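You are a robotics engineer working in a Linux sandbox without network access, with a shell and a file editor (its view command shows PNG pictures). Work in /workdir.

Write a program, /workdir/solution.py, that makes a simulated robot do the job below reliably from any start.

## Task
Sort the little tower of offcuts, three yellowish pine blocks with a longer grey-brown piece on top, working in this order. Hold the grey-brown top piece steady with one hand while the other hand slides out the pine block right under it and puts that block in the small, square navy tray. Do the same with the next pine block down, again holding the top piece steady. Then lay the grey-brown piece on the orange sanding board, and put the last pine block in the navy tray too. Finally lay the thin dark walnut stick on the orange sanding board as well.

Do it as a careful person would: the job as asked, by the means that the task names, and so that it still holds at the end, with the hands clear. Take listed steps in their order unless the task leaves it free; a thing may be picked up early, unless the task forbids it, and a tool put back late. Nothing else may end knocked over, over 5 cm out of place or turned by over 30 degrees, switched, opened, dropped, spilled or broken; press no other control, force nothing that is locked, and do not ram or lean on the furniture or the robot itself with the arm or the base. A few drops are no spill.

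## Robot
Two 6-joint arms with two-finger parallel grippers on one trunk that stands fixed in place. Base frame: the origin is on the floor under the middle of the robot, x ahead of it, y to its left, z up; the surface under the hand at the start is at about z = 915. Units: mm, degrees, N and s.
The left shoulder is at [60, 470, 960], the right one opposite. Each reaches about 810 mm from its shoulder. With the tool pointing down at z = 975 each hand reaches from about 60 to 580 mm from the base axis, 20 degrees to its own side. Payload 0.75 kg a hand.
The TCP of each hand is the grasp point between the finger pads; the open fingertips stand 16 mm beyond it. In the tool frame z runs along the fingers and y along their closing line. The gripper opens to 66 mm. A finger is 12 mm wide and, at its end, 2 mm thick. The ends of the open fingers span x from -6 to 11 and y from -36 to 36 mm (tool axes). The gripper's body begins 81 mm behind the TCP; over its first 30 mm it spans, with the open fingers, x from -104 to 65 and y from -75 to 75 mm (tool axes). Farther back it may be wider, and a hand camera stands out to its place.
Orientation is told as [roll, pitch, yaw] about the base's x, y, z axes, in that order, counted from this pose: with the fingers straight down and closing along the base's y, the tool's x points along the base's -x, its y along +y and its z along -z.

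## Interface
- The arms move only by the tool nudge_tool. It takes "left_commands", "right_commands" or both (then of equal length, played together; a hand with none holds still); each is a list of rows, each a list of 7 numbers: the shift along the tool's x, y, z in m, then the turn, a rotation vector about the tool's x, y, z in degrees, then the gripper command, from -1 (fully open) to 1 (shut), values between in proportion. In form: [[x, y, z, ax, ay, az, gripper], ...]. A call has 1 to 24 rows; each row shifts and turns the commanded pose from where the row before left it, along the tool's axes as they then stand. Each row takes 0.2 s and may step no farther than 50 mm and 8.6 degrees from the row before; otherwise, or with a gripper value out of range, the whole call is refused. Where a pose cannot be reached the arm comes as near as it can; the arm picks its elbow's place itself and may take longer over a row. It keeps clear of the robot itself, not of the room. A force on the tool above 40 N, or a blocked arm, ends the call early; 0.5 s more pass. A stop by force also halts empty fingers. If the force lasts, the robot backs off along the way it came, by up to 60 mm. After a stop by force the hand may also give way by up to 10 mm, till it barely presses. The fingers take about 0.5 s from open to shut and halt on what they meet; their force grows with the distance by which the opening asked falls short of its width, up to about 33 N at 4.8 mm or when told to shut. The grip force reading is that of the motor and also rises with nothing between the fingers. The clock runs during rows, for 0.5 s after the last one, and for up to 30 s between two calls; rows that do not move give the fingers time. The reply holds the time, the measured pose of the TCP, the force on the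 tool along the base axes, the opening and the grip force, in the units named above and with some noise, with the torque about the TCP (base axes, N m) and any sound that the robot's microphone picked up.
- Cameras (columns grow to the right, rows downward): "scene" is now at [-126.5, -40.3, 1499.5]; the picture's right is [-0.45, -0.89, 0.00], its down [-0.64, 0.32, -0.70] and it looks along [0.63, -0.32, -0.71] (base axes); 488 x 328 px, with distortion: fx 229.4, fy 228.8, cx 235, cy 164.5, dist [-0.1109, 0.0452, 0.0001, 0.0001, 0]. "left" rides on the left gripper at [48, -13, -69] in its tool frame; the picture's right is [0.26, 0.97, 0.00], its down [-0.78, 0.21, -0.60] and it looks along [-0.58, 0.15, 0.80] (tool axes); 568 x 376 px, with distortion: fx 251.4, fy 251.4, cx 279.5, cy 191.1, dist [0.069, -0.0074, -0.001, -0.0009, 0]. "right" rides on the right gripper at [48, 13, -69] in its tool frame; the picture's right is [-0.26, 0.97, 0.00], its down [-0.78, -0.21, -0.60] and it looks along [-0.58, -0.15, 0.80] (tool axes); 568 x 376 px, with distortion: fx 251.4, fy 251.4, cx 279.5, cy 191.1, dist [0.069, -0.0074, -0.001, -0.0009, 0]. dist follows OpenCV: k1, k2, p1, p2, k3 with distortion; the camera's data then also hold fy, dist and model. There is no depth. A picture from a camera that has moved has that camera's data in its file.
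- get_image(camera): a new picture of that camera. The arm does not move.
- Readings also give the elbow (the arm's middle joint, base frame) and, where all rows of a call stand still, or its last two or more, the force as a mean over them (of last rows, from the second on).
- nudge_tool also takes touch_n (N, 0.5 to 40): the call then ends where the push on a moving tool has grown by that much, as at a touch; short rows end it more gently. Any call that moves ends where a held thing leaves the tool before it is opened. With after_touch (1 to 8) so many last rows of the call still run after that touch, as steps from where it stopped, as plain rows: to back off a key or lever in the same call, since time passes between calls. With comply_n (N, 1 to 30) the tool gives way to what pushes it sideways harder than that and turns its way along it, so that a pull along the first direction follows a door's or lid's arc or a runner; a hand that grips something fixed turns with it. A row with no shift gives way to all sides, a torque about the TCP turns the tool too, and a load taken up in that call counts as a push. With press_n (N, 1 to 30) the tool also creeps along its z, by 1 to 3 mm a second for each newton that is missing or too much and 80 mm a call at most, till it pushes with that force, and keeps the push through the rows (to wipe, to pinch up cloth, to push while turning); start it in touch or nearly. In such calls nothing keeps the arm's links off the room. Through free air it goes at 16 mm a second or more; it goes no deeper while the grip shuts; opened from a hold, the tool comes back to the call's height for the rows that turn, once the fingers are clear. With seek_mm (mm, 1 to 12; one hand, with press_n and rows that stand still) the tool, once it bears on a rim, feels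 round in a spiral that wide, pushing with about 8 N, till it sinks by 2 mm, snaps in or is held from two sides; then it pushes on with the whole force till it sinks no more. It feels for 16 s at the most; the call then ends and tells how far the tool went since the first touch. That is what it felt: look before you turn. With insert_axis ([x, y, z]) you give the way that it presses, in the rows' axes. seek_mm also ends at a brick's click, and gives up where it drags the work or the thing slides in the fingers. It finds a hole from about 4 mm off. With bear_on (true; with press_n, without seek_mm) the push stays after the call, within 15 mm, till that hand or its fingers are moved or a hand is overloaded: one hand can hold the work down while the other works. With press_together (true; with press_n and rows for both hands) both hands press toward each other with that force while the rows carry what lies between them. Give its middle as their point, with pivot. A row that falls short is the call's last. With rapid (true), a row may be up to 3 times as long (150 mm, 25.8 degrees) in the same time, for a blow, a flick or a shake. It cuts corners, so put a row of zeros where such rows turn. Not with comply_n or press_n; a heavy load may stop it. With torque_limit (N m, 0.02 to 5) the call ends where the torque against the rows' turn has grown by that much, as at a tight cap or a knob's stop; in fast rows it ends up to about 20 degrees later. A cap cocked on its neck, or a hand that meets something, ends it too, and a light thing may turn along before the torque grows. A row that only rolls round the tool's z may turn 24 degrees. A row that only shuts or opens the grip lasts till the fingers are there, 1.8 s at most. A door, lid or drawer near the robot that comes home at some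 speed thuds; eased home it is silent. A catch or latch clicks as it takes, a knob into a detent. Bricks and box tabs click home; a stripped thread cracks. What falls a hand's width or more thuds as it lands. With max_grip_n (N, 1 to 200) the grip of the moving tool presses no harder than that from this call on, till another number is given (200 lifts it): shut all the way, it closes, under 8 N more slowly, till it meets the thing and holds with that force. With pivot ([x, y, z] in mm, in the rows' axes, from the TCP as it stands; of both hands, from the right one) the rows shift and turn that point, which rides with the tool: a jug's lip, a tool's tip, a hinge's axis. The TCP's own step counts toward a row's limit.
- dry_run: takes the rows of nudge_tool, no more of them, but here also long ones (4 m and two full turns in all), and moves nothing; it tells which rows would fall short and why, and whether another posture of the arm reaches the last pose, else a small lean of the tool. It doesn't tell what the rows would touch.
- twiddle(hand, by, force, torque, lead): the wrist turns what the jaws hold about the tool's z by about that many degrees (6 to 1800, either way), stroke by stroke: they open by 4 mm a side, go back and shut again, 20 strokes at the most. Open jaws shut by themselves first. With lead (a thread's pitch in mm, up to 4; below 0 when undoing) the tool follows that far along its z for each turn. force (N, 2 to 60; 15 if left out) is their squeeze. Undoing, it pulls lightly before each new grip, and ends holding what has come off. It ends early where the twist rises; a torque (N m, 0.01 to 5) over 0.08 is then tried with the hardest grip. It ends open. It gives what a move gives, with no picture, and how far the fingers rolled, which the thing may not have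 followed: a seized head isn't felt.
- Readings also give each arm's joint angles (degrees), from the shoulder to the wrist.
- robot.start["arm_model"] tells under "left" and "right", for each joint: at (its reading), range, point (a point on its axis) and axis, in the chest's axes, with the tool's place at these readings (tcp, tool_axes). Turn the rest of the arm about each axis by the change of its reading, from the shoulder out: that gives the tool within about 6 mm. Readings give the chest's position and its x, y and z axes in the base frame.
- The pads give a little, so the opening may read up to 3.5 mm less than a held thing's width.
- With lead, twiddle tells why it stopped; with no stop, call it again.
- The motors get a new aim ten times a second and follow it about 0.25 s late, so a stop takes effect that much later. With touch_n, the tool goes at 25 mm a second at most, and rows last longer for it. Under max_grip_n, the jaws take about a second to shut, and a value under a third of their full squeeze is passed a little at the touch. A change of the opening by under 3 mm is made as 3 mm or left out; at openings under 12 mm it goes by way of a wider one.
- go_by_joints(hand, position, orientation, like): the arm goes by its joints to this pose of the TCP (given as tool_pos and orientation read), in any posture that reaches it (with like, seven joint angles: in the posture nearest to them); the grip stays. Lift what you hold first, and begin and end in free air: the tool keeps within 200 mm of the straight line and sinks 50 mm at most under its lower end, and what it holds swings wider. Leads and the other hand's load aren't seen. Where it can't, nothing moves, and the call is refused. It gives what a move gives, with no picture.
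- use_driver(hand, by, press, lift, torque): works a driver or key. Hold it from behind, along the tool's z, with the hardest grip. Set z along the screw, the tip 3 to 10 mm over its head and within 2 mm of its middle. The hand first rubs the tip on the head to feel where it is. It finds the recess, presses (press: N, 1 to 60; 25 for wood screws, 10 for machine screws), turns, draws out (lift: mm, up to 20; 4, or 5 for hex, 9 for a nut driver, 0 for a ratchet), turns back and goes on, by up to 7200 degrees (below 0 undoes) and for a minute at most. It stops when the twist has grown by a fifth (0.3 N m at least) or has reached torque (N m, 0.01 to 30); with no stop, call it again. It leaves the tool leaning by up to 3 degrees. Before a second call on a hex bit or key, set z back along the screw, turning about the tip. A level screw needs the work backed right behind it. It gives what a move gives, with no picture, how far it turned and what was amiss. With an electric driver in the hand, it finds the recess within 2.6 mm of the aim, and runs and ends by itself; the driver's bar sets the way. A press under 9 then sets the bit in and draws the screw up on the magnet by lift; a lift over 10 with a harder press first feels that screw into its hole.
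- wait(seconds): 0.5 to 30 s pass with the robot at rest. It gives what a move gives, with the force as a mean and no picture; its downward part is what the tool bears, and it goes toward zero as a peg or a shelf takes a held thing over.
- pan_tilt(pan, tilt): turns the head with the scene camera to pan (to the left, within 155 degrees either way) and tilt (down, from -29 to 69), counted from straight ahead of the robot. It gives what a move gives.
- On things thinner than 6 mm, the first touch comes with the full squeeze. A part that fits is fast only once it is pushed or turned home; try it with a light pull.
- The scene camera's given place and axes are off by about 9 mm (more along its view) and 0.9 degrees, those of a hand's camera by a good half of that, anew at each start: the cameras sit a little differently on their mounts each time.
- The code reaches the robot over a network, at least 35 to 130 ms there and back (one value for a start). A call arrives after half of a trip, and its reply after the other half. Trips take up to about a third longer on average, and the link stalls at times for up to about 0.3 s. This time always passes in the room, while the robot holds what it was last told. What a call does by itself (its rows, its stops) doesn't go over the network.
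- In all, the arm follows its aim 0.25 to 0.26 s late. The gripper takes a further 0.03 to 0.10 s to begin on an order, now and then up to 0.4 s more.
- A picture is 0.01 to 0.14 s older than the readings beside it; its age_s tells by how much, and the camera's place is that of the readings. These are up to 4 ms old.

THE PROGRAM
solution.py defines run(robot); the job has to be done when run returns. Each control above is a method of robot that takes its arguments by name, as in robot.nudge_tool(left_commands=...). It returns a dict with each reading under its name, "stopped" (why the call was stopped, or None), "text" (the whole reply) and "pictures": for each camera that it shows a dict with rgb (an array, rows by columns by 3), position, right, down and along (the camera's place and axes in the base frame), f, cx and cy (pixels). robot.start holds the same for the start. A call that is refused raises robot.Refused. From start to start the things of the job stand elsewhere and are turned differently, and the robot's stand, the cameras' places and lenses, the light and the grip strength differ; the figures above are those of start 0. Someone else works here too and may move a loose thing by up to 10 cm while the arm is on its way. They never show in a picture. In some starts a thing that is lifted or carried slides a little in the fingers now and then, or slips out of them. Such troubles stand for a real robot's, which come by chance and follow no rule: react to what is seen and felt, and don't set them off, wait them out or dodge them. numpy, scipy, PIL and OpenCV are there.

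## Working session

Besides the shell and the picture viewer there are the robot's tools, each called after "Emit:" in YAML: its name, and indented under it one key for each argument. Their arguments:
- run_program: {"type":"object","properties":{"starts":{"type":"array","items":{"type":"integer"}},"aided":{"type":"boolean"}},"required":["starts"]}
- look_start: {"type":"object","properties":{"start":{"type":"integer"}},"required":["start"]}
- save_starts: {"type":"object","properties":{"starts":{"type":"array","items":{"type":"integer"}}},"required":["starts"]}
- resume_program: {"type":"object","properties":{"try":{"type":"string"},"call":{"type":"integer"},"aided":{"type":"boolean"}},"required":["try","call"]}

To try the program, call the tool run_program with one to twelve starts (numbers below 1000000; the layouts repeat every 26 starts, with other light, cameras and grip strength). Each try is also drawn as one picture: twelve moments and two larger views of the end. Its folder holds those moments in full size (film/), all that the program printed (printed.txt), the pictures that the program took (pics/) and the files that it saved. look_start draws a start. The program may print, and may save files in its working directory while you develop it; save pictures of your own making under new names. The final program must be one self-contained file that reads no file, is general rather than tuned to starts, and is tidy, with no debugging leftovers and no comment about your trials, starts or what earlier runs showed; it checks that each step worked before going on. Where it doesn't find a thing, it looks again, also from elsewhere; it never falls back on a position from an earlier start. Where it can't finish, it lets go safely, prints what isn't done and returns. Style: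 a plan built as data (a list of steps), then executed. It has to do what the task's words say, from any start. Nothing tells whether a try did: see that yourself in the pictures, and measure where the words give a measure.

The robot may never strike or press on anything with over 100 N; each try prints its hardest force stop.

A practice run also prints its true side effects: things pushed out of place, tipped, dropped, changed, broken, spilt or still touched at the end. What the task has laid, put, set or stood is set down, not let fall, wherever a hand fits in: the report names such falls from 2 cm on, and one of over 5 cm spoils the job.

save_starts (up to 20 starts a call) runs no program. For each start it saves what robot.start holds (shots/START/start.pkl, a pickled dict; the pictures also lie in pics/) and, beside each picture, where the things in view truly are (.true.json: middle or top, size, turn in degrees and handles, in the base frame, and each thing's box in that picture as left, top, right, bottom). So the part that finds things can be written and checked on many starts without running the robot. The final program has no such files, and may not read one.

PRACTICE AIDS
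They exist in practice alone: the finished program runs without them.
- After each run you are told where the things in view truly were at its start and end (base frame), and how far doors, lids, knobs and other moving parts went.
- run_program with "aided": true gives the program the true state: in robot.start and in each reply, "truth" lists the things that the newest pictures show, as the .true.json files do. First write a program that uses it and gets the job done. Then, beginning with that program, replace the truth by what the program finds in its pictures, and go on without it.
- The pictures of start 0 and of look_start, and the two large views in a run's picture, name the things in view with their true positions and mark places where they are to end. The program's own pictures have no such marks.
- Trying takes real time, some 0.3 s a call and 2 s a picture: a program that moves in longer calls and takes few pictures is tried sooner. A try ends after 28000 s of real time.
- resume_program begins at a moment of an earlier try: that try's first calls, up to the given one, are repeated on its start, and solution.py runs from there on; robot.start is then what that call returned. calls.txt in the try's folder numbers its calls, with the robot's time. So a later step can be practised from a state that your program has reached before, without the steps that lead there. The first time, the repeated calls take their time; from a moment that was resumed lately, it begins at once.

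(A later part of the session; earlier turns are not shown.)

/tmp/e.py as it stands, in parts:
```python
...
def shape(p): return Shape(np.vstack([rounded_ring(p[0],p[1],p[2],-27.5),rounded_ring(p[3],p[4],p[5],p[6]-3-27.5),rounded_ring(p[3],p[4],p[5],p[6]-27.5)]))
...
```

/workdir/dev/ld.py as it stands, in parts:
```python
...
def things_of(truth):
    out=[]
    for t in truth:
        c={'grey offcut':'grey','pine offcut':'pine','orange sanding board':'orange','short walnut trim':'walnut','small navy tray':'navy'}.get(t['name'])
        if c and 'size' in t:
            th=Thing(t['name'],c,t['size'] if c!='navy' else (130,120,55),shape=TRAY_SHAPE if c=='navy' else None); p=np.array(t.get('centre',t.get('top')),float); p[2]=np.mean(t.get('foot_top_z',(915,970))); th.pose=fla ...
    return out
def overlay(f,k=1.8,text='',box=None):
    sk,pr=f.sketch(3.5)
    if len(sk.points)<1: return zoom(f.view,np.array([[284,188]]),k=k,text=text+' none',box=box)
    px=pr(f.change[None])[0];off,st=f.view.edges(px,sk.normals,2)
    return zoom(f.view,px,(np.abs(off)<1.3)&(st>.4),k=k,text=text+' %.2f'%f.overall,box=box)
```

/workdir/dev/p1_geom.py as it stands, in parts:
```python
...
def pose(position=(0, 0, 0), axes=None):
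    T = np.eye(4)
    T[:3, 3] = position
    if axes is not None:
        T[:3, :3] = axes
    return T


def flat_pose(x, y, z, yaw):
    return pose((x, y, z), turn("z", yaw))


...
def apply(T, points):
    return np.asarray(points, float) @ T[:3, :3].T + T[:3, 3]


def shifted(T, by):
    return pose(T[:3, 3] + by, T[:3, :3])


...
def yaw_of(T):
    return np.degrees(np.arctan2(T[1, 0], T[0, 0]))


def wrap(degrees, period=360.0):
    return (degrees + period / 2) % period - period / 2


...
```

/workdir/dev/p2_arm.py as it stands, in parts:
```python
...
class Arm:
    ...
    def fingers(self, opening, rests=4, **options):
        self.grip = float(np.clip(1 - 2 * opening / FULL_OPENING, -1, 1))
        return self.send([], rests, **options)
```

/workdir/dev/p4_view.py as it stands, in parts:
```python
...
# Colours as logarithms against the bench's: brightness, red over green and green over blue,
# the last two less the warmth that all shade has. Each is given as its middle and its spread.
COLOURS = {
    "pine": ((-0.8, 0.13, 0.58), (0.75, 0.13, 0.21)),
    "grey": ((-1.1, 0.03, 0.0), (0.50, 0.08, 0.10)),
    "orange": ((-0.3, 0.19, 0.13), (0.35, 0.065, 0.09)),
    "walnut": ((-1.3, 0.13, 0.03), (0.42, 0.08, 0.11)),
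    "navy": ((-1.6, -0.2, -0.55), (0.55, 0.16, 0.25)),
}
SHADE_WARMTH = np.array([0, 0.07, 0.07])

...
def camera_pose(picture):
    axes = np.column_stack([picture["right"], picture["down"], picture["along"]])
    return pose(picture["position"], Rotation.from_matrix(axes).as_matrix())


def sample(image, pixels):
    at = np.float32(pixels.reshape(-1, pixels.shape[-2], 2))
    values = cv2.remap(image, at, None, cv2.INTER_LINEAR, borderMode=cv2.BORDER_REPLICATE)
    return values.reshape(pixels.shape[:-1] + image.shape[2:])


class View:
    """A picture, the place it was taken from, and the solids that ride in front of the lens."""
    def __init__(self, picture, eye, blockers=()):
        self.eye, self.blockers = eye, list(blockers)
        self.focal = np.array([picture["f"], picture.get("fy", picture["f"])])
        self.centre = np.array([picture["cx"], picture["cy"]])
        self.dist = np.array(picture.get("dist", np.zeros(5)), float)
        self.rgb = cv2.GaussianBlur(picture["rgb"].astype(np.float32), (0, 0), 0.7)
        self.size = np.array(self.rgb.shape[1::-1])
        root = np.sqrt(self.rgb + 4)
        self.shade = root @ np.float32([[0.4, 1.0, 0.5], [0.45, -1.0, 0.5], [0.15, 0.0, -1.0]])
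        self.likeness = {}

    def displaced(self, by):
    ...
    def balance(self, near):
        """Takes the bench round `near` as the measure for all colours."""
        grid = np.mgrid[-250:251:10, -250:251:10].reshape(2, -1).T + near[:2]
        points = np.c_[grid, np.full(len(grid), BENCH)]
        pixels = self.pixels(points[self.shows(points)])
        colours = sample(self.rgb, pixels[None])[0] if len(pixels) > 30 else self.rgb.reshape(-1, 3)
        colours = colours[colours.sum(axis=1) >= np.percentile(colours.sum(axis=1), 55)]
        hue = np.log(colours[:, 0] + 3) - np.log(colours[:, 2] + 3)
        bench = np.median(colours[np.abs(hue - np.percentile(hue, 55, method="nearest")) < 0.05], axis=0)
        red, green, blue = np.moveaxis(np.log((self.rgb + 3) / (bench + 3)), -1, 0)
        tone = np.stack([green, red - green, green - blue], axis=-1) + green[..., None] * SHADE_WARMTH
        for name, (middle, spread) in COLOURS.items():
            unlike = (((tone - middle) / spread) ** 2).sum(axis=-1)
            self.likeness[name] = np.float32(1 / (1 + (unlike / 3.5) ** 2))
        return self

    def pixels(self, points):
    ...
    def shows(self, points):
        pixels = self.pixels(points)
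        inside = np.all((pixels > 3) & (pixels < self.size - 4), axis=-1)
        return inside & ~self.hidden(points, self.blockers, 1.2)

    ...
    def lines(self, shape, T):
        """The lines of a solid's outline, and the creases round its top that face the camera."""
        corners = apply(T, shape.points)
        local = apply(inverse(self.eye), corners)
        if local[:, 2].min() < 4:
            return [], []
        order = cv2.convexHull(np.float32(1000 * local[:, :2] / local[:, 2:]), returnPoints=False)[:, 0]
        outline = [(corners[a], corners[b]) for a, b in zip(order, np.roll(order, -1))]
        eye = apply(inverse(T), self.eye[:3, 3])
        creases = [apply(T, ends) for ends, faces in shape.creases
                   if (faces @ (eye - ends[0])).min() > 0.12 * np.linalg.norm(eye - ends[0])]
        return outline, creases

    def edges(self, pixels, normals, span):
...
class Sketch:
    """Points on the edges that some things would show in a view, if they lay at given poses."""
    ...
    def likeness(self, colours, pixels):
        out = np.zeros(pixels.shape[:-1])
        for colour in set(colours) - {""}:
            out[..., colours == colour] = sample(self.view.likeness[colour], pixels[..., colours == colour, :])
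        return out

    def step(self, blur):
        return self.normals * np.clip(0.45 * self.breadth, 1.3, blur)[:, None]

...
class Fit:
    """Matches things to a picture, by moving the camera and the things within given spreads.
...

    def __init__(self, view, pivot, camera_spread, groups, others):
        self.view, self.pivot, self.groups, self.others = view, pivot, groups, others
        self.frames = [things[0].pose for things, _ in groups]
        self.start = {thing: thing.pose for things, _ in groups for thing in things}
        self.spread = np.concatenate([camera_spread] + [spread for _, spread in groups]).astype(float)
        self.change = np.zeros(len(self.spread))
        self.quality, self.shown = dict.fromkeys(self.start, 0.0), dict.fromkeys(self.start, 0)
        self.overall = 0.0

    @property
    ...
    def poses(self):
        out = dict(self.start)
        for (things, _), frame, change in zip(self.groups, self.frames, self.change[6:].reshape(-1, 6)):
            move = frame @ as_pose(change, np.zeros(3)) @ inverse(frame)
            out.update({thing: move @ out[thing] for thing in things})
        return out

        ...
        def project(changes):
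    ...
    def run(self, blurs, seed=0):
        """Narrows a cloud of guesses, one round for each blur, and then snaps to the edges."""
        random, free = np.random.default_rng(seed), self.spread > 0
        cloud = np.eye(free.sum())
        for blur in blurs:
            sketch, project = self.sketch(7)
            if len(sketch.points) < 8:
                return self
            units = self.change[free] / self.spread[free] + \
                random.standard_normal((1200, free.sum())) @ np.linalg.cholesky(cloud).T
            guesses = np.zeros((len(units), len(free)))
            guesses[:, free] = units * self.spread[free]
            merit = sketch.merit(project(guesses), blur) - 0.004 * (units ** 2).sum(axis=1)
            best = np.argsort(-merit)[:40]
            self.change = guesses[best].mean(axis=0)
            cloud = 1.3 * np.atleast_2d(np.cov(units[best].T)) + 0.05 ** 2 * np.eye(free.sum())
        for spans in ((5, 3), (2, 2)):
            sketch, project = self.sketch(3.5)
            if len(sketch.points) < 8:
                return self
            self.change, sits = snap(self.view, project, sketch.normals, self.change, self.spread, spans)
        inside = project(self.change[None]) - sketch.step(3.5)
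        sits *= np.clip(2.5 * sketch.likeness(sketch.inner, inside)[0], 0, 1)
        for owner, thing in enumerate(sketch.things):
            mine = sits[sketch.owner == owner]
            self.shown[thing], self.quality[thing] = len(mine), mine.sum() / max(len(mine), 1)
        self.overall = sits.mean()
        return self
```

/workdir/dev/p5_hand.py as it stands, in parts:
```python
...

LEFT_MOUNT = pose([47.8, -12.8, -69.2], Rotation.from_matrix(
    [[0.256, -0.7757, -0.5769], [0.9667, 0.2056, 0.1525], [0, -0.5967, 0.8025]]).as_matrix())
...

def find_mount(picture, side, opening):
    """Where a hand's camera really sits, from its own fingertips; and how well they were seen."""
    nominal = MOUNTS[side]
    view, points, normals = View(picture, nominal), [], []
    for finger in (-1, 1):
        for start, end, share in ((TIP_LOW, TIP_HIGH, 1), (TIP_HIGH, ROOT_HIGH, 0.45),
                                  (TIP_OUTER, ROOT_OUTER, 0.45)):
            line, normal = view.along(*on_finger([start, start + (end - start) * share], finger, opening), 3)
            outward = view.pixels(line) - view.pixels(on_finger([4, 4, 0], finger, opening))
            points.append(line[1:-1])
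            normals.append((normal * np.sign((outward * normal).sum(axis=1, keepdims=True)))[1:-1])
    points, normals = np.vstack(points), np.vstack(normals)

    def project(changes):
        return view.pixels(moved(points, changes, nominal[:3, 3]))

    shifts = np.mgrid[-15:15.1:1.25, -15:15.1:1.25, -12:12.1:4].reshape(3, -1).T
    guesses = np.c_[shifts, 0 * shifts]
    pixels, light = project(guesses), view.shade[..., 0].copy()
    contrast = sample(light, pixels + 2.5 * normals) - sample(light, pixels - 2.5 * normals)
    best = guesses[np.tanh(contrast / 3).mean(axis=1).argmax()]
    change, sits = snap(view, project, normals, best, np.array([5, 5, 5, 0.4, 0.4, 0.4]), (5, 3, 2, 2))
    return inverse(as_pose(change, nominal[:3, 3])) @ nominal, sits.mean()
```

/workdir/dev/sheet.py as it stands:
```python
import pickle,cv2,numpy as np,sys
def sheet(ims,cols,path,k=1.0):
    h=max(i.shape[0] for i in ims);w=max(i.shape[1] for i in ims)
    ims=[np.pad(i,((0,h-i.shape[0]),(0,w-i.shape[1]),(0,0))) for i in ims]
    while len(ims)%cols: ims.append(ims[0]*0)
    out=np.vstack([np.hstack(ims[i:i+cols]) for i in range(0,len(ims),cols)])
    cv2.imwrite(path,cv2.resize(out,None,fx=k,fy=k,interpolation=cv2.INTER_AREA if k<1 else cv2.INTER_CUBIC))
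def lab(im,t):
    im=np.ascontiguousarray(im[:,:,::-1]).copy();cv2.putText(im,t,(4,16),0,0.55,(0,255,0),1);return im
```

View /workdir/v/a.png

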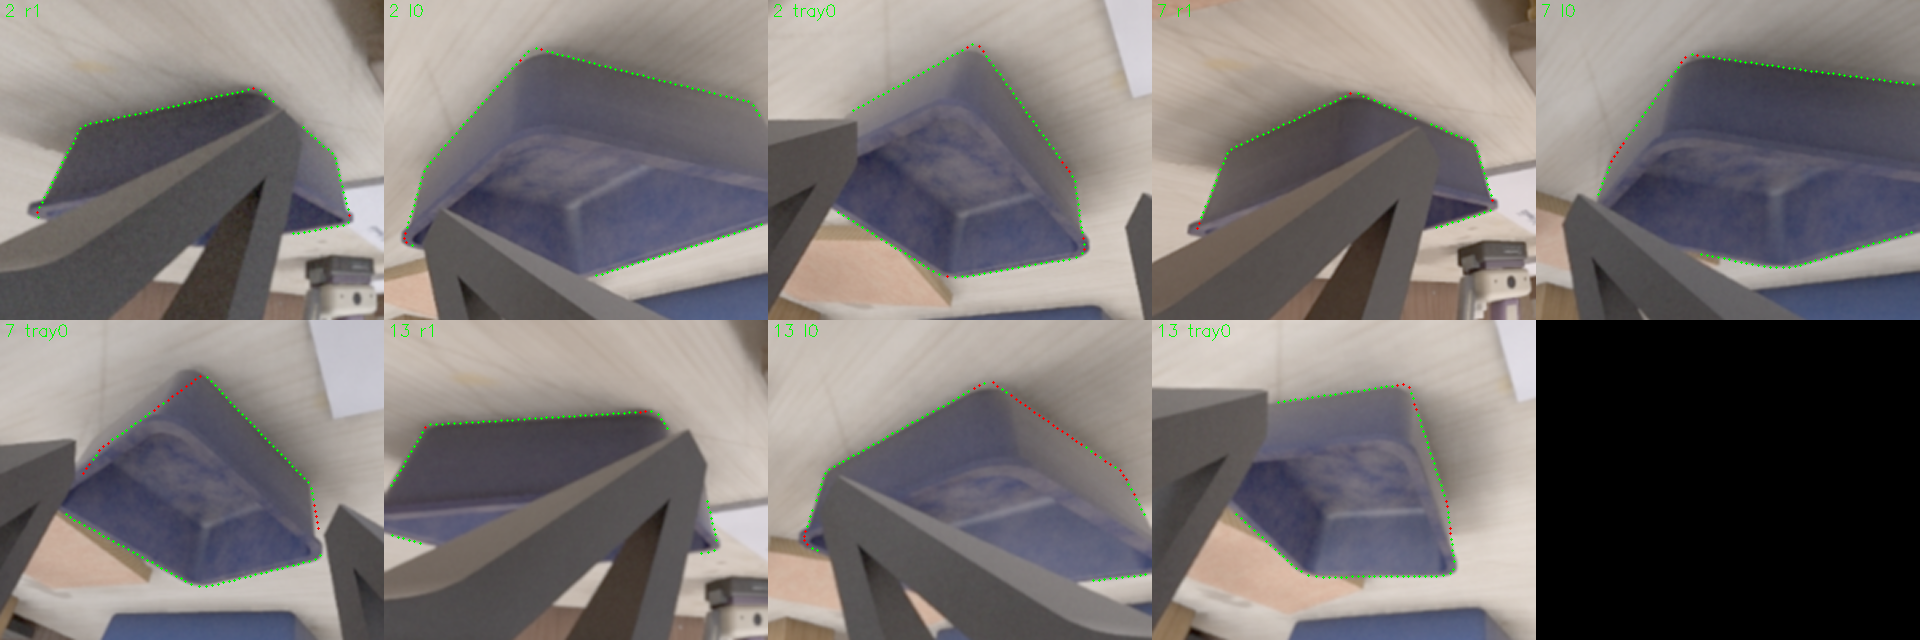

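```bash
cd /workdir; cat > dev/p3_shapes.py <<'E'

# -------------------------------------------------------------------- shapes


class Shape:
    """A convex solid, given by points on it."""

    def __init__(self, points, creases=()):
        hull = ConvexHull(points)
        self.points, self.creases = hull.points[hull.vertices], creases
        self.planes = np.unique(np.round(hull.equations, 5), axis=0)
        self.sides = hull.points[np.unique(np.sort(hull.simplices[:, [[0, 1], [1, 2], [0, 2]]]).reshape(-1, 2), axis=0)]

    def skin(self, spacing):
        """Points spread over its edges and faces."""
        return np.vstack([np.linspace(a, b, int(np.linalg.norm(a - b) / spacing) + 2) for a, b in self.sides])

    def clearance(self, points):
        """About how far outside the points lie; negative inside."""
        return (points @ self.planes[:, :3].T + self.planes[:, 3]).max(axis=-1)

    def hides(self, eye, points, grow=0.0):
        """Whether the solid stands between the eye and each point."""
        start = self.planes[:, :3] @ eye + self.planes[:, 3] - grow
        slope = (points - eye) @ self.planes[:, :3].T
        cut = -start / np.where(np.abs(slope) < 1e-9, 1e-9, slope)
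        enter = np.where(slope < 0, cut, 0).max(axis=1)
        return enter < np.where(slope >= 0, cut, 1).min(axis=1)


class TrayShape(Shape):
    """The open tray with its sloping walls."""

    FLOOR, RIM = -24.5, 27.5

    def __init__(self):
        super().__init__(np.vstack([self.ring(112, 103, 5, -self.RIM), self.ring(133, 122, 12, self.RIM - 3),
                                    self.ring(133, 122, 12, self.RIM)]))

    @staticmethod
    def ring(length, width, radius, z):
        angles = np.radians(np.arange(0, 91, 30))
        corner = [length / 2 - radius, width / 2 - radius] + radius * np.c_[np.cos(angles), np.sin(angles)]
        return np.array([[sx * x, sy * y, z] for sx in (-1, 1) for sy in (-1, 1) for x, y in corner])

    def within(self, points):
        """How far inside the walls the points lie."""
        rise = np.clip((points[..., 2:] - self.FLOOR) / (self.RIM - self.FLOOR), 0, 1)
        beyond = np.abs(points[..., :2]) - ([53, 48] + 9 * rise - 8)
        return 8 - np.linalg.norm(np.maximum(beyond, 0), axis=-1) - np.minimum(beyond.max(axis=-1), 0)

    def room(self, points):
        """The clearance of points that reach in from above."""
        return np.maximum(self.within(points), points[..., 2] - self.RIM)

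    def hides(self, eye, points, grow=0.0):
        share = (self.RIM - eye[2]) / np.minimum(points[:, 2:] - eye[2], -1e-6)
        open_to_view = (self.within(eye + share * (points - eye)) > 2) & (self.within(points) > -5)
        return super().hides(eye, points, grow) & ~(open_to_view & (points[:, 2] > self.FLOOR - 5))


def box(low, high):
    return Shape(np.array(list(itertools.product(*zip(low, high))), float))


def block(size, bevel=0.8):
    """A box with eased edges; each crease is its two ends and the normals of its two faces."""
    signs = np.array(list(itertools.product([-1, 1], repeat=3)))
    half, (x, y, z) = np.array(size) / 2, np.eye(3)
    creases = [(np.array([side + run + z, side - run + z]) * (half - bevel / 2), np.array([side, z]))
               for side, run in ((x, y), (-x, y), (y, x), (-y, x))]
    return Shape(np.vstack([signs * (half - bevel * (1 - e)) for e in np.eye(3)]), creases)


class Thing:
    """A thing on the bench; its length lies along the x of its pose."""

    def __init__(self, name, colour, size, shape=None):
        self.name, self.colour, self.size = name, colour, np.array(size, float)
        self.shape = shape or block(size)
        self.pose = None
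        self.doubt = 0.0

    @property
    def place(self):
        return self.pose[:3, 3]

    @property
    def corners(self):
        return apply(self.pose, self.shape.points)


# A finger in the tool's frame, with y counted outward from half the opening.
TIP_LOW, TIP_HIGH, TIP_OUTER = np.array([[8.3, 0, 16], [-1.4, 0, 16], [7.9, 2.3, 16]])
ROOT_HIGH, ROOT_OUTER, KNEE = np.array([[-26, 7.2, -42], [18.9, 28.7, -42], [18.6, 6.5, -38]])
FINGER_BLADE = np.array([TIP_LOW, TIP_HIGH, TIP_OUTER, [-1.4, 2.3, 16], ROOT_HIGH, ROOT_OUTER, KNEE,
                         [-26, 28.7, -42]])
FINGER_ROOT = np.array([[x, y, z] for y in (6.5, 31) for x, z in
                        [(18.6, -38), (27, -47), (27, -58), (17, -81), (-26, -81), (-32, -60), (-26, -42)]])

# The hand's camera as it is meant to sit, and the rails, bracket and wrist behind the fingers.
LEFT_MOUNT = pose([47.8, -12.8, -69.2], Rotation.from_matrix(
    [[0.256, -0.7757, -0.5769], [0.9667, 0.2056, 0.1525], [0, -0.5967, 0.8025]]).as_matrix())
MOUNTS = {"left": LEFT_MOUNT, "right": np.diag([1, -1, 1, 1.0]) @ LEFT_MOUNT @ np.diag([-1, 1, 1, 1.0])}
CAMERA_CASE = box((-9, -9, -17), (9, 9, 0))
HAND_BODY = [box((-33, -75, -108), (33, 75, -81)), box((-104, -25, -135), (-30, 25, -81)),
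             box((-38, -38, -220), (38, 38, -108))]


def on_finger(points, side, opening):
    return (np.asarray(points) + [0, opening / 2, 0]) * [1, side, 1]


def finger_shapes(opening):
    return [Shape(on_finger(part, side, opening))
            for side in (-1, 1) for part in (FINGER_BLADE, FINGER_ROOT)]
E
python - <<'E'
s=open('/workdir/dev/p5_hand.py').read()
a=s.index('LEFT_MOUNT');b=s.index('def find_mount');s=s[:a]+'\n'+s[b:];open('/workdir/dev/p5_hand.py','w').write(s)
s=open('/workdir/dev/ld.py').read().replace('TRAY_SHAPE','TrayShape()');open('/workdir/dev/ld.py','w').write(s)
s=open('/workdir/dev/p4_view.py').read()
a=s.index('COLOURS = {');b=s.index('SHADE_WARMTH =')
s=s[:a]+'''COLOURS = {
    "pine": [((-0.8, 0.13, 0.58), (0.75, 0.13, 0.21))],
    "grey": [((-1.1, 0.03, 0.0), (0.50, 0.08, 0.10))],
    "orange": [((-0.3, 0.19, 0.13), (0.35, 0.065, 0.09)), ((-0.8, 0.1, 0.25), (0.35, 0.06, 0.07))],
    "walnut": [((-1.3, 0.13, 0.03), (0.42, 0.08, 0.11))],
    "navy": [((-1.6, -0.2, -0.55), (0.55, 0.16, 0.25)), ((-1.2, -0.1, -0.22), (0.45, 0.07, 0.08))],
}
'''+s[b:]
s=s.replace('''        for name, (middle, spread) in COLOURS.items():
            unlike = (((tone - middle) / spread) ** 2).sum(axis=-1)
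''','''        for name, kinds in COLOURS.items():
            unlike = np.min([(((tone - middle) / spread) ** 2).sum(axis=-1) for middle, spread in kinds], axis=0)
''')
s=s.replace('''    def __init__(self, view, pivot, camera_spread, groups, others):
        self.view, self.pivot, self.groups, self.others = view, pivot, groups, others
        self.frames = [things[0].pose for things, _ in groups]
        self.start = {thing: thing.pose for things, _ in groups for thing in things}
''','''    def __init__(self, view, pivot, camera_spread, groups, others, guess=None):
        self.view, self.pivot, self.groups, self.others = view, pivot, groups, others
        self.start = {thing: (guess or {}).get(thing, thing.pose) for things, _ in groups for thing in things}
        self.frames = [self.start[things[0]] for things, _ in groups]
''')
s+='''

def search(view, layout, others, near, radius):
    """Likely places, the best first, for things that stand flat together within `radius` of `near`.

    The layout gives their poses as they would stand over the origin, the most colourful first.
    """
    lead = next(iter(layout))
    grid = np.mgrid[-radius:radius + 1:6, -radius:radius + 1:6].reshape(2, -1).T
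    grid = grid[np.linalg.norm(grid, axis=1) <= radius] + near[:2]
    grid = np.c_[grid, np.full(len(grid), layout[lead][2, 3])]
    grid = grid[view.shows(grid)]
    if len(grid) == 0:
        return []
    breadth = lead.size[1:].mean() * view.focal[0] / np.linalg.norm(grid.mean(axis=0) - view.eye[:3, 3])
    colour = sample(cv2.GaussianBlur(view.likeness[lead.colour], (0, 0), 0.25 * breadth), view.pixels(grid)[None])[0]
    around = sample(cv2.GaussianBlur(view.likeness[lead.colour], (0, 0), 1.0 * breadth), view.pixels(grid)[None])[0]
    promise = (colour - 0.8 * around) * (colour > 0.3)
    reach = 0.3 * lead.size[0]
    shifts = np.mgrid[-reach:reach:17j, -reach:reach:17j, 0:1].reshape(3, -1).T
    found = []
    while promise.max() > 0.05 and len(found) < 9:
        seed = grid[promise.argmax()] * [1, 1, 0]
        promise[np.linalg.norm((grid - seed)[:, :2], axis=1) < 1.3 * reach] = 0
        tries = [(0.0, None)]
        for yaw in range(0, 180, 10):
            at = flat_pose(*seed, yaw)
            sketch = Sketch(view, {thing: at @ T for thing, T in layout.items()}, others, max(3, breadth / 5))
            if len(sketch.points) >= 10:
                merit = sketch.merit(view.pixels(sketch.points + shifts[:, None]), max(2, breadth / 6))
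                tries.append((merit.max(), shifted(at, shifts[merit.argmax()])))
        found.append(max(tries, key=lambda entry: entry[0]))
    found = sorted((entry for entry in found if entry[0] > 0.25), key=lambda entry: -entry[0])
    return [{thing: at @ T for thing, T in layout.items()} for _, at in found]
'''
open('/workdir/dev/p4_view.py','w').write(s)
E
cat > /tmp/f.py <<'E'
exec(open('/workdir/dev/ld.py').read())
import json,time
def fresh():
    top,mid,low=[Thing(n,'pine',s) for n,s in(('top',(100,30,18)),('mid',(85,30,15)),('low',(85,30,12)))]
    grey=Thing('grey','grey',(130,40,12));st=Thing('stick','walnut',(110,12,10));bo=Thing('board','orange',(215,160,18));tr=Thing('tray','navy',(133,122,55),TrayShape())
    P=lambda z:pose((0,0,z))
    return [{top:P(951),mid:P(934.5),low:P(921),grey:P(966)},{tr:P(942.5)},{bo:P(924)},{st:P(920)}]
out={};ims=[]
for s in range(int(sys.argv[1]),int(sys.argv[2])):
    pic=pickle.load(open(f'shots/{s}/start.pkl','rb'))['pictures']['scene']
    tr=things_of(json.load(open(glob.glob(f'shots/{s}/pics/*scene*.true.json')[0]))['things'])
    t0=time.time();near=np.array([480,-80,915.]);v=View(pic,camera_pose(pic)).balance(near);L=fresh();allt=[t for l in L for t in l];line=f'{s:2d}';pts=[]
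    for l in L:
        fs=[Fit(v,near,[0]*6,[(list(l),[8,8,0,0,0,6])],allt,g).run((3,2,1.5)) for g in search(v,l,allt,near,400)[:3]]
        if not fs: line+=' | none';continue
        fs.sort(key=lambda f:-f.overall);f=fs[0];lead=next(iter(l))
        for t,T in f.poses.items(): t.pose=T
        ref=[t for t in tr if t.colour==lead.colour]
        e=(lead.place-ref[0].place)[:2] if ref else lead.place[:2]
        ey=wrap(yaw_of(lead.pose)-(yaw_of(ref[0].pose) if ref else 0)-(90 if lead.name=='board' else 0),180)
        alt=[g.overall for g in fs[1:] if np.linalg.norm(g.poses[lead][:3,3]-lead.place)>20]
        line+=' | %4.0f %4.0f %3.0f q%.2f/%.2f'%(*e,ey,f.overall,max(alt+[0]))
        sk,pr=f.sketch(3);pts.append(pr(f.change[None])[0])
    print(line,'%.1fs'%(time.time()-t0),flush=True)
    out[s]={t.name:t.pose for t in allt};out[s]['truth']={t.colour:t.pose for t in tr}
pickle.dump(out,open(f'/tmp/lay{sys.argv[1]}.pkl','wb'))
E
export OMP_NUM_THREADS=1; (python /tmp/f.py 0 13 > /tmp/o1 2>&1 & python /tmp/f.py 13 26 > /tmp/o2 2>&1; wait); cat /tmp/o1 /tmp/o2
```

```text
 0 |   -6   18  -1 q0.78/0.41 |  544   43 -80 q0.90/0.00 |   -7   16  -1 q0.89/0.00 |  -10   15  -1 q0.78/0.00 6.9s
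 1 |   11   10  -0 q0.77/0.30 |   16   17 -82 q0.60/0.00 |   16    9   1 q0.81/0.00 |   13    1  -0 q0.74/0.00 7.0s
 2 |  -32    2   1 q0.70/0.39 |  -39   -3 -89 q0.78/0.00 |  -37   12   2 q0.66/0.53 |  -28    4  -0 q0.75/0.72 5.4s
 3 |    4    3   1 q0.78/0.33 |  685   93  -1 q0.95/0.00 |    8    4   1 q0.83/0.00 |   11   -3   1 q0.76/0.53 5.4s
 4 |   -1    5  -0 q0.76/0.32 |    2    6  -0 q0.97/0.00 |   -1    7   0 q0.95/0.00 |   -1    5   0 q0.73/0.00 4.8s
 5 |   -2    0  -1 q0.78/0.31 |    9   -2  -0 q0.98/0.00 |   -0   -2  -1 q0.82/0.00 |   -1   -4   1 q0.91/0.70 4.6s
 6 |   -2   -1   1 q0.79/0.37 |   -0   -2   0 q0.96/0.00 |   -0   -2   0 q0.99/0.00 |    0   -8  -1 q0.79/0.77 4.5s
 7 |  -14  -10   0 q0.71/0.36 |  -14  -11  -2 q0.81/0.36 |  -18   -9  -1 q0.69/0.56 |  -13   -2  -1 q0.75/0.54 4.5s
 8 |    5    6  -1 q0.79/0.37 |    6    6  -0 q0.81/0.00 |    1    4  -1 q0.61/0.46 |    0    6  -1 q0.74/0.00 4.6s
 9 |    7    5  -0 q0.78/0.30 |   11    4   0 q0.97/0.00 |    9    4  -1 q0.82/0.00 |    6    6   0 q0.75/0.00 4.9s
10 |    6   13   0 q0.79/0.31 |   16   10  89 q0.73/0.00 |    9   13   1 q0.80/0.00 |    6    8   1 q0.94/0.00 4.9s
11 |  -17   -5  -2 q0.75/0.31 |  -14  -10  -2 q0.88/0.00 |  -29   -6  -2 q0.75/0.00 | -175  163  81 q0.71/0.69 4.9s
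12 |  -17   15   0 q0.79/0.33 |  -16   17  -0 q0.98/0.00 |  -17   18   0 q0.82/0.00 | -206  396  78 q0.75/0.74 5.2s
13 |   17    6   1 q0.78/0.30 |   18   13  89 q0.62/0.00 |   23    2   2 q0.74/0.00 |   17    3   0 q0.73/0.70 9.1s
14 |   -8   -5  -1 q0.79/0.31 |  536   19  11 q0.59/0.00 |  -10   -9  -1 q0.93/0.00 |  -14   -7  -1 q0.75/0.70 5.1s
15 |   16  -22   1 q0.79/0.32 |   21  -22  -0 q0.96/0.00 |   22  -27   0 q0.76/0.00 |   20  -30   1 q0.82/0.00 5.8s
16 |  -32  -10  -1 q0.67/0.33 |  498   45  -7 q0.76/0.00 |  -18    7  90 q0.61/0.00 |  -32    1  -2 q0.93/0.67 6.7s
17 |   13    9   1 q0.76/0.32 |   16   13   3 q0.58/0.00 |   17   15   1 q0.59/0.00 |   18   11   1 q0.80/0.00 5.7s
18 |   -9    1   0 q0.78/0.34 |   -4    2   3 q0.70/0.00 |   -7   -0   0 q0.73/0.00 |   -8   -1   0 q0.82/0.00 4.7s
19 |    5    4   0 q0.78/0.35 |   11    6  -2 q0.75/0.00 |   10    4   0 q0.77/0.00 |    2    0  -0 q0.77/0.73 4.4s
20 |   10   -6  -0 q0.78/0.33 |    8   -6   2 q0.74/0.00 |   10   -6   0 q0.89/0.00 |   10   -5   0 q0.77/0.00 5.4s
21 |    9   -6  -1 q0.82/0.32 |  609   21  74 q0.98/0.00 |    9   -8  -0 q0.87/0.00 |    6   -4  -1 q0.77/0.00 4.7s
22 |   -1   26  -0 q0.77/0.39 |    1   28   2 q0.90/0.00 |    9   36 -10 q0.34/0.20 |    2   26   7 q0.00/0.00 6.3s
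23 |    3   -0  -0 q0.78/0.34 |  609   22  -5 q0.93/0.00 |    5   -3  -0 q0.88/0.00 |    2   -2   0 q0.75/0.71 8.0s
24 |   -7    2   0 q0.77/0.39 |   -5    4   2 q0.96/0.00 |   -6    5   1 q0.88/0.00 | -155  282 -35 q0.78/0.76 6.3s
25 |   -6    0  -0 q0.79/0.29 |  610   11  87 q0.92/0.00 |  -10    1  -1 q0.82/0.00 |   -8    4  -0 q0.94/0.75 4.4s
```

```bash
cd /workdir; python - <<'E'
s=open('/workdir/dev/p4_view.py').read()
s=s.replace('''        creases = [apply(T, ends) for ends, faces in shape.creases
                   if (faces @ (eye - ends[0])).min() > 0.12 * np.linalg.norm(eye - ends[0])]
        return outline, creases
''','''        distance, thickness = np.linalg.norm(eye), np.ptp(shape.points[:, 2])
        least = max(0.12, 4.5 * distance / (thickness * self.focal[0]))
        creases = [apply(T, ends) for ends, faces in shape.creases
                   if (faces @ (eye - ends[0])).min() > least * np.linalg.norm(eye - ends[0])]
        return outline, creases
''')
s=s.replace('''        inside = project(self.change[None]) - sketch.step(3.5)
        sits *= np.clip(2.5 * sketch.likeness(sketch.inner, inside)[0], 0, 1)
''','''        pixels = project(self.change[None])
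        sits *= np.clip(2.5 * sketch.likeness(sketch.inner, pixels - sketch.step(3.5))[0], 0, 1)
        self.merit = sketch.merit(pixels, 2.5)[0]
''').replace("        self.overall = 0.0\n","        self.overall = self.merit = 0.0\n")
s=s.replace('''        tries = [(0.0, None)]
''','''        tries = []
''').replace('''        found.append(max(tries, key=lambda entry: entry[0]))
''','''        tries.sort(key=lambda entry: -entry[0])
        found += tries[:1] + [entry for entry in tries
                              if abs(wrap(yaw_of(entry[1]) - yaw_of(tries[0][1]), 180)) > 55][:1]
''').replace("len(found) < 9","len(found) < 16")
open('/workdir/dev/p4_view.py','w').write(s)
s=open('/tmp/f.py').read()
s=s.replace("[:3]]","[:4]]").replace("fs.sort(key=lambda f:-f.overall)","fs.sort(key=lambda f:-f.overall*f.merit)").replace("alt=[g.overall for","alt=[g.overall*g.merit for").replace("f.overall,max(alt","f.overall*f.merit,max(alt")
s=s.replace("        sk,pr=f.sketch(3);","        if lead.name=='stick' and (max(alt+[0])>.6*f.overall*f.merit or f.overall<.6) or lead.name=='board' and f.overall<.6: ims+=[overlay(g,1.5,f'{s} m%.2f'%g.merit) for g in fs[:2]]\n        sk,pr=f.sketch(3);")
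s+="if ims: sheet(ims,6,f'v/b{sys.argv[1]}.png')\n"
open('/tmp/f.py','w').write(s)
E
export OMP_NUM_THREADS=1; (python /tmp/f.py 0 13 > /tmp/o1 2>&1 & python /tmp/f.py 13 26 > /tmp/o2 2>&1; wait); cat /tmp/o1 /tmp/o2; python -c "
import cv2,numpy as np
a=[cv2.imread(f'/workdir/v/b{k}.png') for k in(0,13)];cv2.imwrite('/workdir/v/a.png',np.vstack([x for x in a if x is not None]))"
```

```text
 0 |   -6   18  -1 q0.91/0.25 |  544   42 -80 q1.14/0.00 |   -6   15  -1 q0.67/0.00 |  -10   14  -1 q1.26/0.92 4.7s
 1 |   11   10  -0 q0.93/0.17 |   12   21  11 q0.66/0.00 |   16    9   1 q0.66/0.00 |   14    1  -0 q1.25/0.00 4.3s
 2 |  -31    3   1 q0.68/0.20 |  -34    3  -1 q0.87/0.00 |  -37   11   2 q0.35/0.19 |  -27    4  -0 q0.96/0.83 6.2s
 3 |    4    3   1 q0.98/0.17 |  685   93  -1 q1.18/0.00 |    9    4   1 q0.64/0.00 | -202  379 -45 q0.76/0.00 6.1s
 4 |   -1    5  -0 q0.87/0.19 |    2    6  -0 q1.12/0.00 |   -0    6   0 q0.82/0.00 |   -1    5   0 q1.27/0.91 6.5s
 5 |   -2    0  -1 q0.87/0.17 |    9   -2  -0 q1.29/0.00 |    0   -1  -1 q0.66/0.00 | -171  433 -76 q0.78/0.77 4.8s
 6 |   -2   -1   0 q0.86/0.21 |   -0   -2   0 q1.14/0.00 |    0   -2   0 q0.92/0.00 |   -3    6  -1 q0.94/0.87 4.2s
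 7 |  -14   -9  -0 q0.87/0.17 |  -14  -11  -2 q0.96/0.00 |  -18   -9  -1 q0.37/0.25 |  -12   -2  -1 q1.20/0.65 4.3s
 8 |    5    6  -1 q0.94/0.21 |    6    6  -0 q0.90/0.00 |   17   60  13 q0.31/0.18 |    1    5  -1 q1.27/0.75 4.2s
 9 |    7    5  -0 q0.93/0.15 |   11    4   0 q1.25/0.00 |    9    4  -1 q0.76/0.19 |    7    6   0 q1.21/0.90 4.2s
10 |    6   13   0 q0.90/0.16 |   12   15  -0 q1.07/0.00 |   10   13   0 q0.72/0.20 |    6    8   1 q1.18/0.85 4.3s
11 |  -16   -4  -2 q0.81/0.17 |  -14  -10  -2 q1.09/0.00 |  -29   -5  -3 q0.54/0.00 | -174  163  81 q0.84/0.84 4.1s
12 |  -17   15   0 q0.93/0.21 |  -16   17  -0 q1.24/0.00 |  -16   18   1 q0.63/0.42 |  -17   14   0 q1.07/0.86 5.0s
13 |   17    6   1 q0.95/0.16 |   22    9  -1 q1.13/0.00 |   25   -2   1 q0.74/0.00 |   18    3   0 q1.24/0.92 5.0s
14 |   -8   -5  -1 q0.92/0.17 |  536   19  11 q0.60/0.00 |  -10  -10  -1 q0.91/0.44 |  -12   -7  -1 q1.24/0.96 8.5s
15 |   16  -22   1 q0.96/0.18 |   21  -22  -0 q1.17/0.00 |   31  -38   1 q0.62/0.16 |   20  -29   1 q1.22/0.86 8.1s
16 |  -32  -10  -1 q0.68/0.19 |  498   45  -7 q0.75/0.00 |  -17    6  90 q0.28/0.27 | -266  318 -83 q0.79/0.00 3.8s
17 |   14    9   1 q0.91/0.16 |   18   11  86 q0.50/0.00 |   18   14   1 q0.26/0.11 |   16   10   1 q1.14/0.20 4.0s
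18 |   -9    2   0 q0.86/0.16 |   -4    2   3 q0.59/0.00 |   -6   -2   0 q0.43/0.00 |   -8   -1   0 q1.22/0.56 4.5s
19 |    5    4   0 q0.97/0.21 |   11    6  -2 q0.83/0.00 |   10    5   1 q0.52/0.00 |    3   -1  -0 q1.23/0.87 5.7s
20 |   10   -6   0 q0.99/0.17 |    8   -6   3 q0.66/0.00 |   10   -6   0 q0.92/0.00 |   10   -6   0 q1.28/0.84 5.5s
21 |    9   -6  -1 q1.00/0.16 |  609   21  74 q1.27/0.00 |    9   -6  -0 q0.73/0.36 |    5   -5  -1 q1.30/0.96 4.3s
22 |   -0   26   0 q0.85/0.21 |   -1   27  -3 q0.92/0.00 | -106    7   6 q0.11/0.09 | -115  229 -62 q0.78/0.00 4.2s
23 |    3   -0  -0 q0.96/0.19 |  609   22  -5 q1.15/0.00 |    7   -4  -0 q0.79/0.00 |    1   -1  -1 q1.22/0.92 4.1s
24 |   -6    2   0 q0.84/0.19 |   -5    4   2 q1.28/0.00 |   -6    5   1 q0.68/0.00 | -154  291 -35 q0.83/0.00 3.9s
25 |   -6    0  -0 q0.91/0.19 |  610   11  87 q1.10/0.00 |  -11    0  -1 q0.67/0.21 |   -8    3  -1 q1.15/0.86 4.9s
```

```bash
cd /workdir; python - <<'E'
exec(open('/workdir/dev/ld.py').read())
ims=[]
for s in(3,5,11,16,22,24):
    pic=pickle.load(open(f'shots/{s}/start.pkl','rb'))['pictures']['scene'];v=View(pic,camera_pose(pic)).balance(np.array([480,-80,915.]))
    lay=pickle.load(open(f'/tmp/lay{0 if s<13 else 13}.pkl','rb'))[s]
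    c=v.pixels(lay['top'][:3,3]).astype(int);x0,y0=max(c[0]-90,0),max(c[1]-80,0)
    im=pic['rgb'].copy()
    cv2.circle(im,tuple(v.pixels(lay['stick'][:3,3]).astype(int)),3,(255,0,0),1)
    l=np.dstack([v.likeness[k] for k in('orange','walnut','navy')])*255
    ims.append(lab(cv2.resize(np.vstack([im[y0:y0+130,x0:x0+240],l[y0:y0+130,x0:x0+240].astype('uint8')]),None,fx=2,fy=2),str(s)))
sheet(ims,3,'v/a.png')
E
```

```text
(no output)
```

View /workdir/v/a.png

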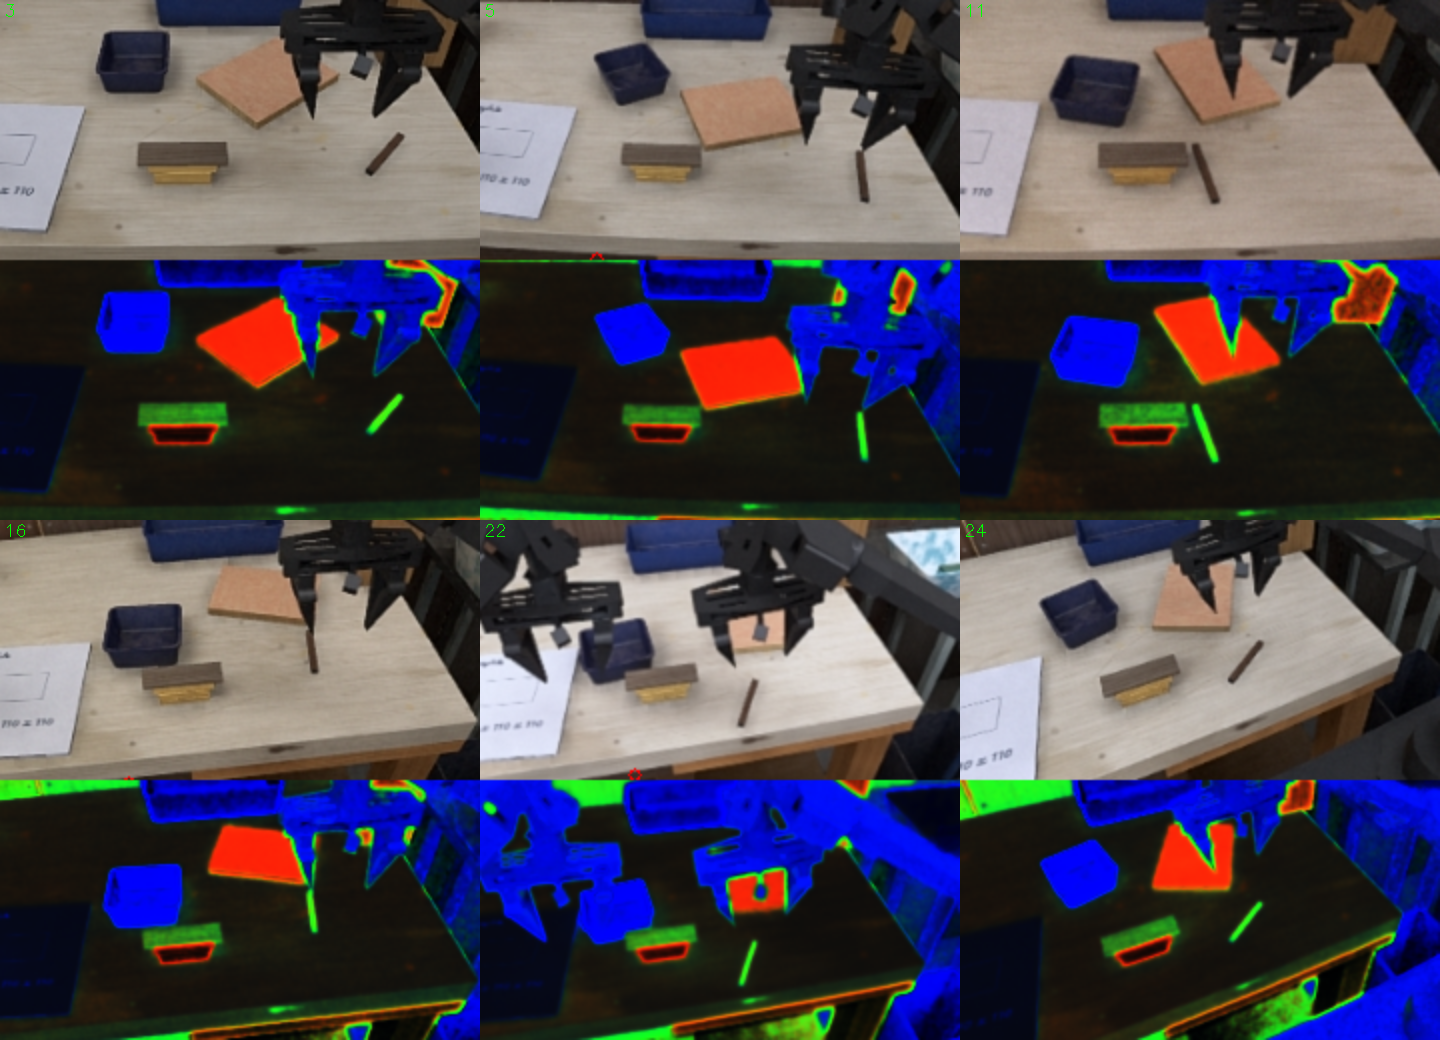

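```bash
cd /workdir; python - <<'E'
s=open('/workdir/dev/p4_view.py').read()
s=s.replace('''            unlike = np.min([(((tone - middle) / spread) ** 2).sum(axis=-1) for middle, spread in kinds], axis=0)
            self.likeness[name] = np.float32(1 / (1 + (unlike / 3.5) ** 2))
''','''            unlike = [(((tone - middle) / spread) ** 2).sum(axis=-1) for middle, spread in kinds]
            self.likeness[name] = np.float32(np.max([0.5 ** k / (1 + (u / 3.5) ** 2)
                                                     for k, u in enumerate(unlike)], axis=0))
        self.bright = np.float32(green > -0.45)
''').replace("self.likeness = {}\n","self.likeness, self.bright = {}, None\n")
s=s.replace("((-1.2, -0.1, -0.22), (0.45, 0.07, 0.08))","((-1.0, -0.08, -0.2), (0.35, 0.07, 0.08))")
s=s.replace("the last two less the warmth that all shade has. Each is given as its middle and its spread.","the last two less the warmth that all shade has. Each is given as its middle and its spread;\n# a second pair is how the thing's sides can look, and counts half.")
s=s.replace('''    colour = sample(cv2.GaussianBlur(view.likeness[lead.colour], (0, 0), 0.25 * breadth), view.pixels(grid)[None])[0]
    around = sample(cv2.GaussianBlur(view.likeness[lead.colour], (0, 0), 1.0 * breadth), view.pixels(grid)[None])[0]
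    promise = (colour - 0.8 * around) * (colour > 0.3)
''','''    colour, around, ground = (sample(cv2.GaussianBlur(image, (0, 0), blur * breadth), view.pixels(grid)[None])[0]
                              for image, blur in ((view.likeness[lead.colour], 0.25), (view.likeness[lead.colour], 1),
                                                  (view.bright, 1.5)))
    promise = (colour - 0.8 * around) * (colour > 0.3) * np.clip(4 * ground - 0.8, 0, 1)
''').replace("-radius:radius + 1:6, -radius:radius + 1:6","-radius:radius + 1:5, -radius:radius + 1:5")
open('/workdir/dev/p4_view.py','w').write(s)
E
export OMP_NUM_THREADS=1; (python /tmp/f.py 0 13 > /tmp/o1 2>&1 & python /tmp/f.py 13 26 > /tmp/o2 2>&1; wait); cat /tmp/o1 /tmp/o2
```

```text
 0 |   -6   18  -1 q0.91/0.23 |  544   42 -80 q1.13/0.00 |   -5   15  -1 q0.66/0.00 |  -10   14  -1 q1.26/0.89 6.4s
 1 |   11   10  -0 q0.93/0.16 |   18   10  84 q0.70/0.00 |   17    9   1 q0.57/0.00 |   14    1  -0 q1.25/0.58 6.4s
 2 |  -31    3   1 q0.68/0.20 |  -35    3  -1 q0.84/0.00 |  -37   12   2 q0.33/0.21 |  -27    3  -0 q0.93/0.82 6.3s
 3 |    4    3   1 q0.98/0.18 |  686   93  -1 q1.19/0.00 |    9    4   1 q0.61/0.00 | -203  407 -45 q0.79/0.00 6.1s
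 4 |   -0    5  -0 q0.87/0.18 |    1    6  -0 q1.12/0.00 |   -0    6   0 q0.68/0.00 |   -1    5   0 q1.27/0.89 6.3s
 5 |   -2   -0  -1 q0.87/0.17 |    9   -2   0 q1.29/0.00 |    0   -1  -1 q0.65/0.00 | -170  538 -76 q0.64/0.59 6.0s
 6 |   -2   -1   0 q0.86/0.21 |   -1   -2   0 q1.14/0.00 |    1   -2   0 q0.82/0.00 |   -0   -3   0 q0.00/0.00 5.7s
 7 |  -14   -9  -0 q0.87/0.16 |  -16  -11  -2 q0.95/0.00 |  -18   -9  -1 q0.35/0.25 |  -12   -2  -1 q1.20/0.58 7.0s
 8 |    5    6  -1 q0.94/0.21 |    8    6   0 q0.87/0.00 |   18   61  13 q0.31/0.18 |    1    5  -1 q1.27/0.53 6.6s
 9 |    7    5  -0 q0.93/0.17 |   11    4   0 q1.25/0.00 |   10    4  -1 q0.67/0.12 |    7    6   0 q1.21/0.62 7.7s
10 |    6   12   0 q0.90/0.17 |   12   16   2 q1.08/0.00 |   10   13   1 q0.67/0.21 |    5    8   1 q1.18/0.84 7.1s
11 |  -16   -5  -2 q0.80/0.17 |  -14  -10  -2 q1.08/0.00 |  -29   -5  -2 q0.54/0.00 |  -20   -1   0 q1.13/0.64 6.8s
12 |  -17   15   0 q0.93/0.21 |  -16   17  -0 q1.24/0.00 |  -16   18   1 q0.54/0.34 |  -12   15   0 q1.13/0.82 7.4s
13 |   17    6   1 q0.95/0.15 |   22    9  -1 q1.12/0.00 |   39    1   1 q0.73/0.00 |   17    2   0 q1.24/0.76 6.7s
14 |   -8   -5  -1 q0.92/0.18 |  542   15 -82 q1.24/0.00 |  -10  -10  -1 q0.83/0.00 |  -14   -7  -1 q1.23/0.95 4.7s
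15 |   16  -21   1 q0.96/0.18 |   21  -22  -0 q1.17/0.00 |   30  -39   0 q0.63/0.16 | -162  388 -16 q0.86/0.85 4.4s
16 |  -32  -13  -1 q0.66/0.19 |  498   45  -7 q0.72/0.34 |    2    0  90 q0.24/0.22 |  -35    2  -2 q0.00/0.00 4.3s
17 |   14    9   1 q0.91/0.16 |   16   14   3 q0.45/0.00 |   18   15   1 q0.26/0.10 |   17   11   1 q1.13/0.68 4.2s
18 |   -9    1   0 q0.86/0.17 |   -3    2   3 q0.53/0.00 |   -6   -2   0 q0.39/0.12 |   -7   -1   0 q1.22/0.55 4.3s
19 |    5    4   0 q0.97/0.26 |   11    6  -2 q0.81/0.00 |   10    5   1 q0.50/0.00 |    3   -1   0 q1.23/0.68 4.3s
20 |   10   -6   0 q0.99/0.17 |    8   -6   2 q0.65/0.00 |   10   -6   0 q0.81/0.00 |   10   -6   0 q1.28/0.00 4.0s
21 |    9   -6  -1 q1.00/0.16 |  609   21  73 q1.23/0.00 |   11  -13  -0 q0.58/0.34 |    5   -5  -1 q1.30/0.96 5.6s
22 |   -0   26   0 q0.85/0.22 |    3   29   2 q0.99/0.00 | -106    8   6 q0.10/0.09 | -115  252 -62 q0.75/0.56 7.4s
23 |    3   -0  -0 q0.96/0.19 |  609   22  -5 q1.16/0.00 |    7   -4  -0 q0.78/0.00 |    1   -1  -1 q1.22/0.88 5.8s
24 |   -6    2   0 q0.84/0.19 |   -5    4   2 q1.28/0.00 |   -6    5   1 q0.68/0.00 | -154  305 -35 q0.79/0.61 6.7s
25 |   -6    0  -0 q0.91/0.17 |  610   11  85 q1.10/0.00 |  -11    1  -1 q0.64/0.22 |   -8    3  -1 q1.14/0.77 5.9s
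```

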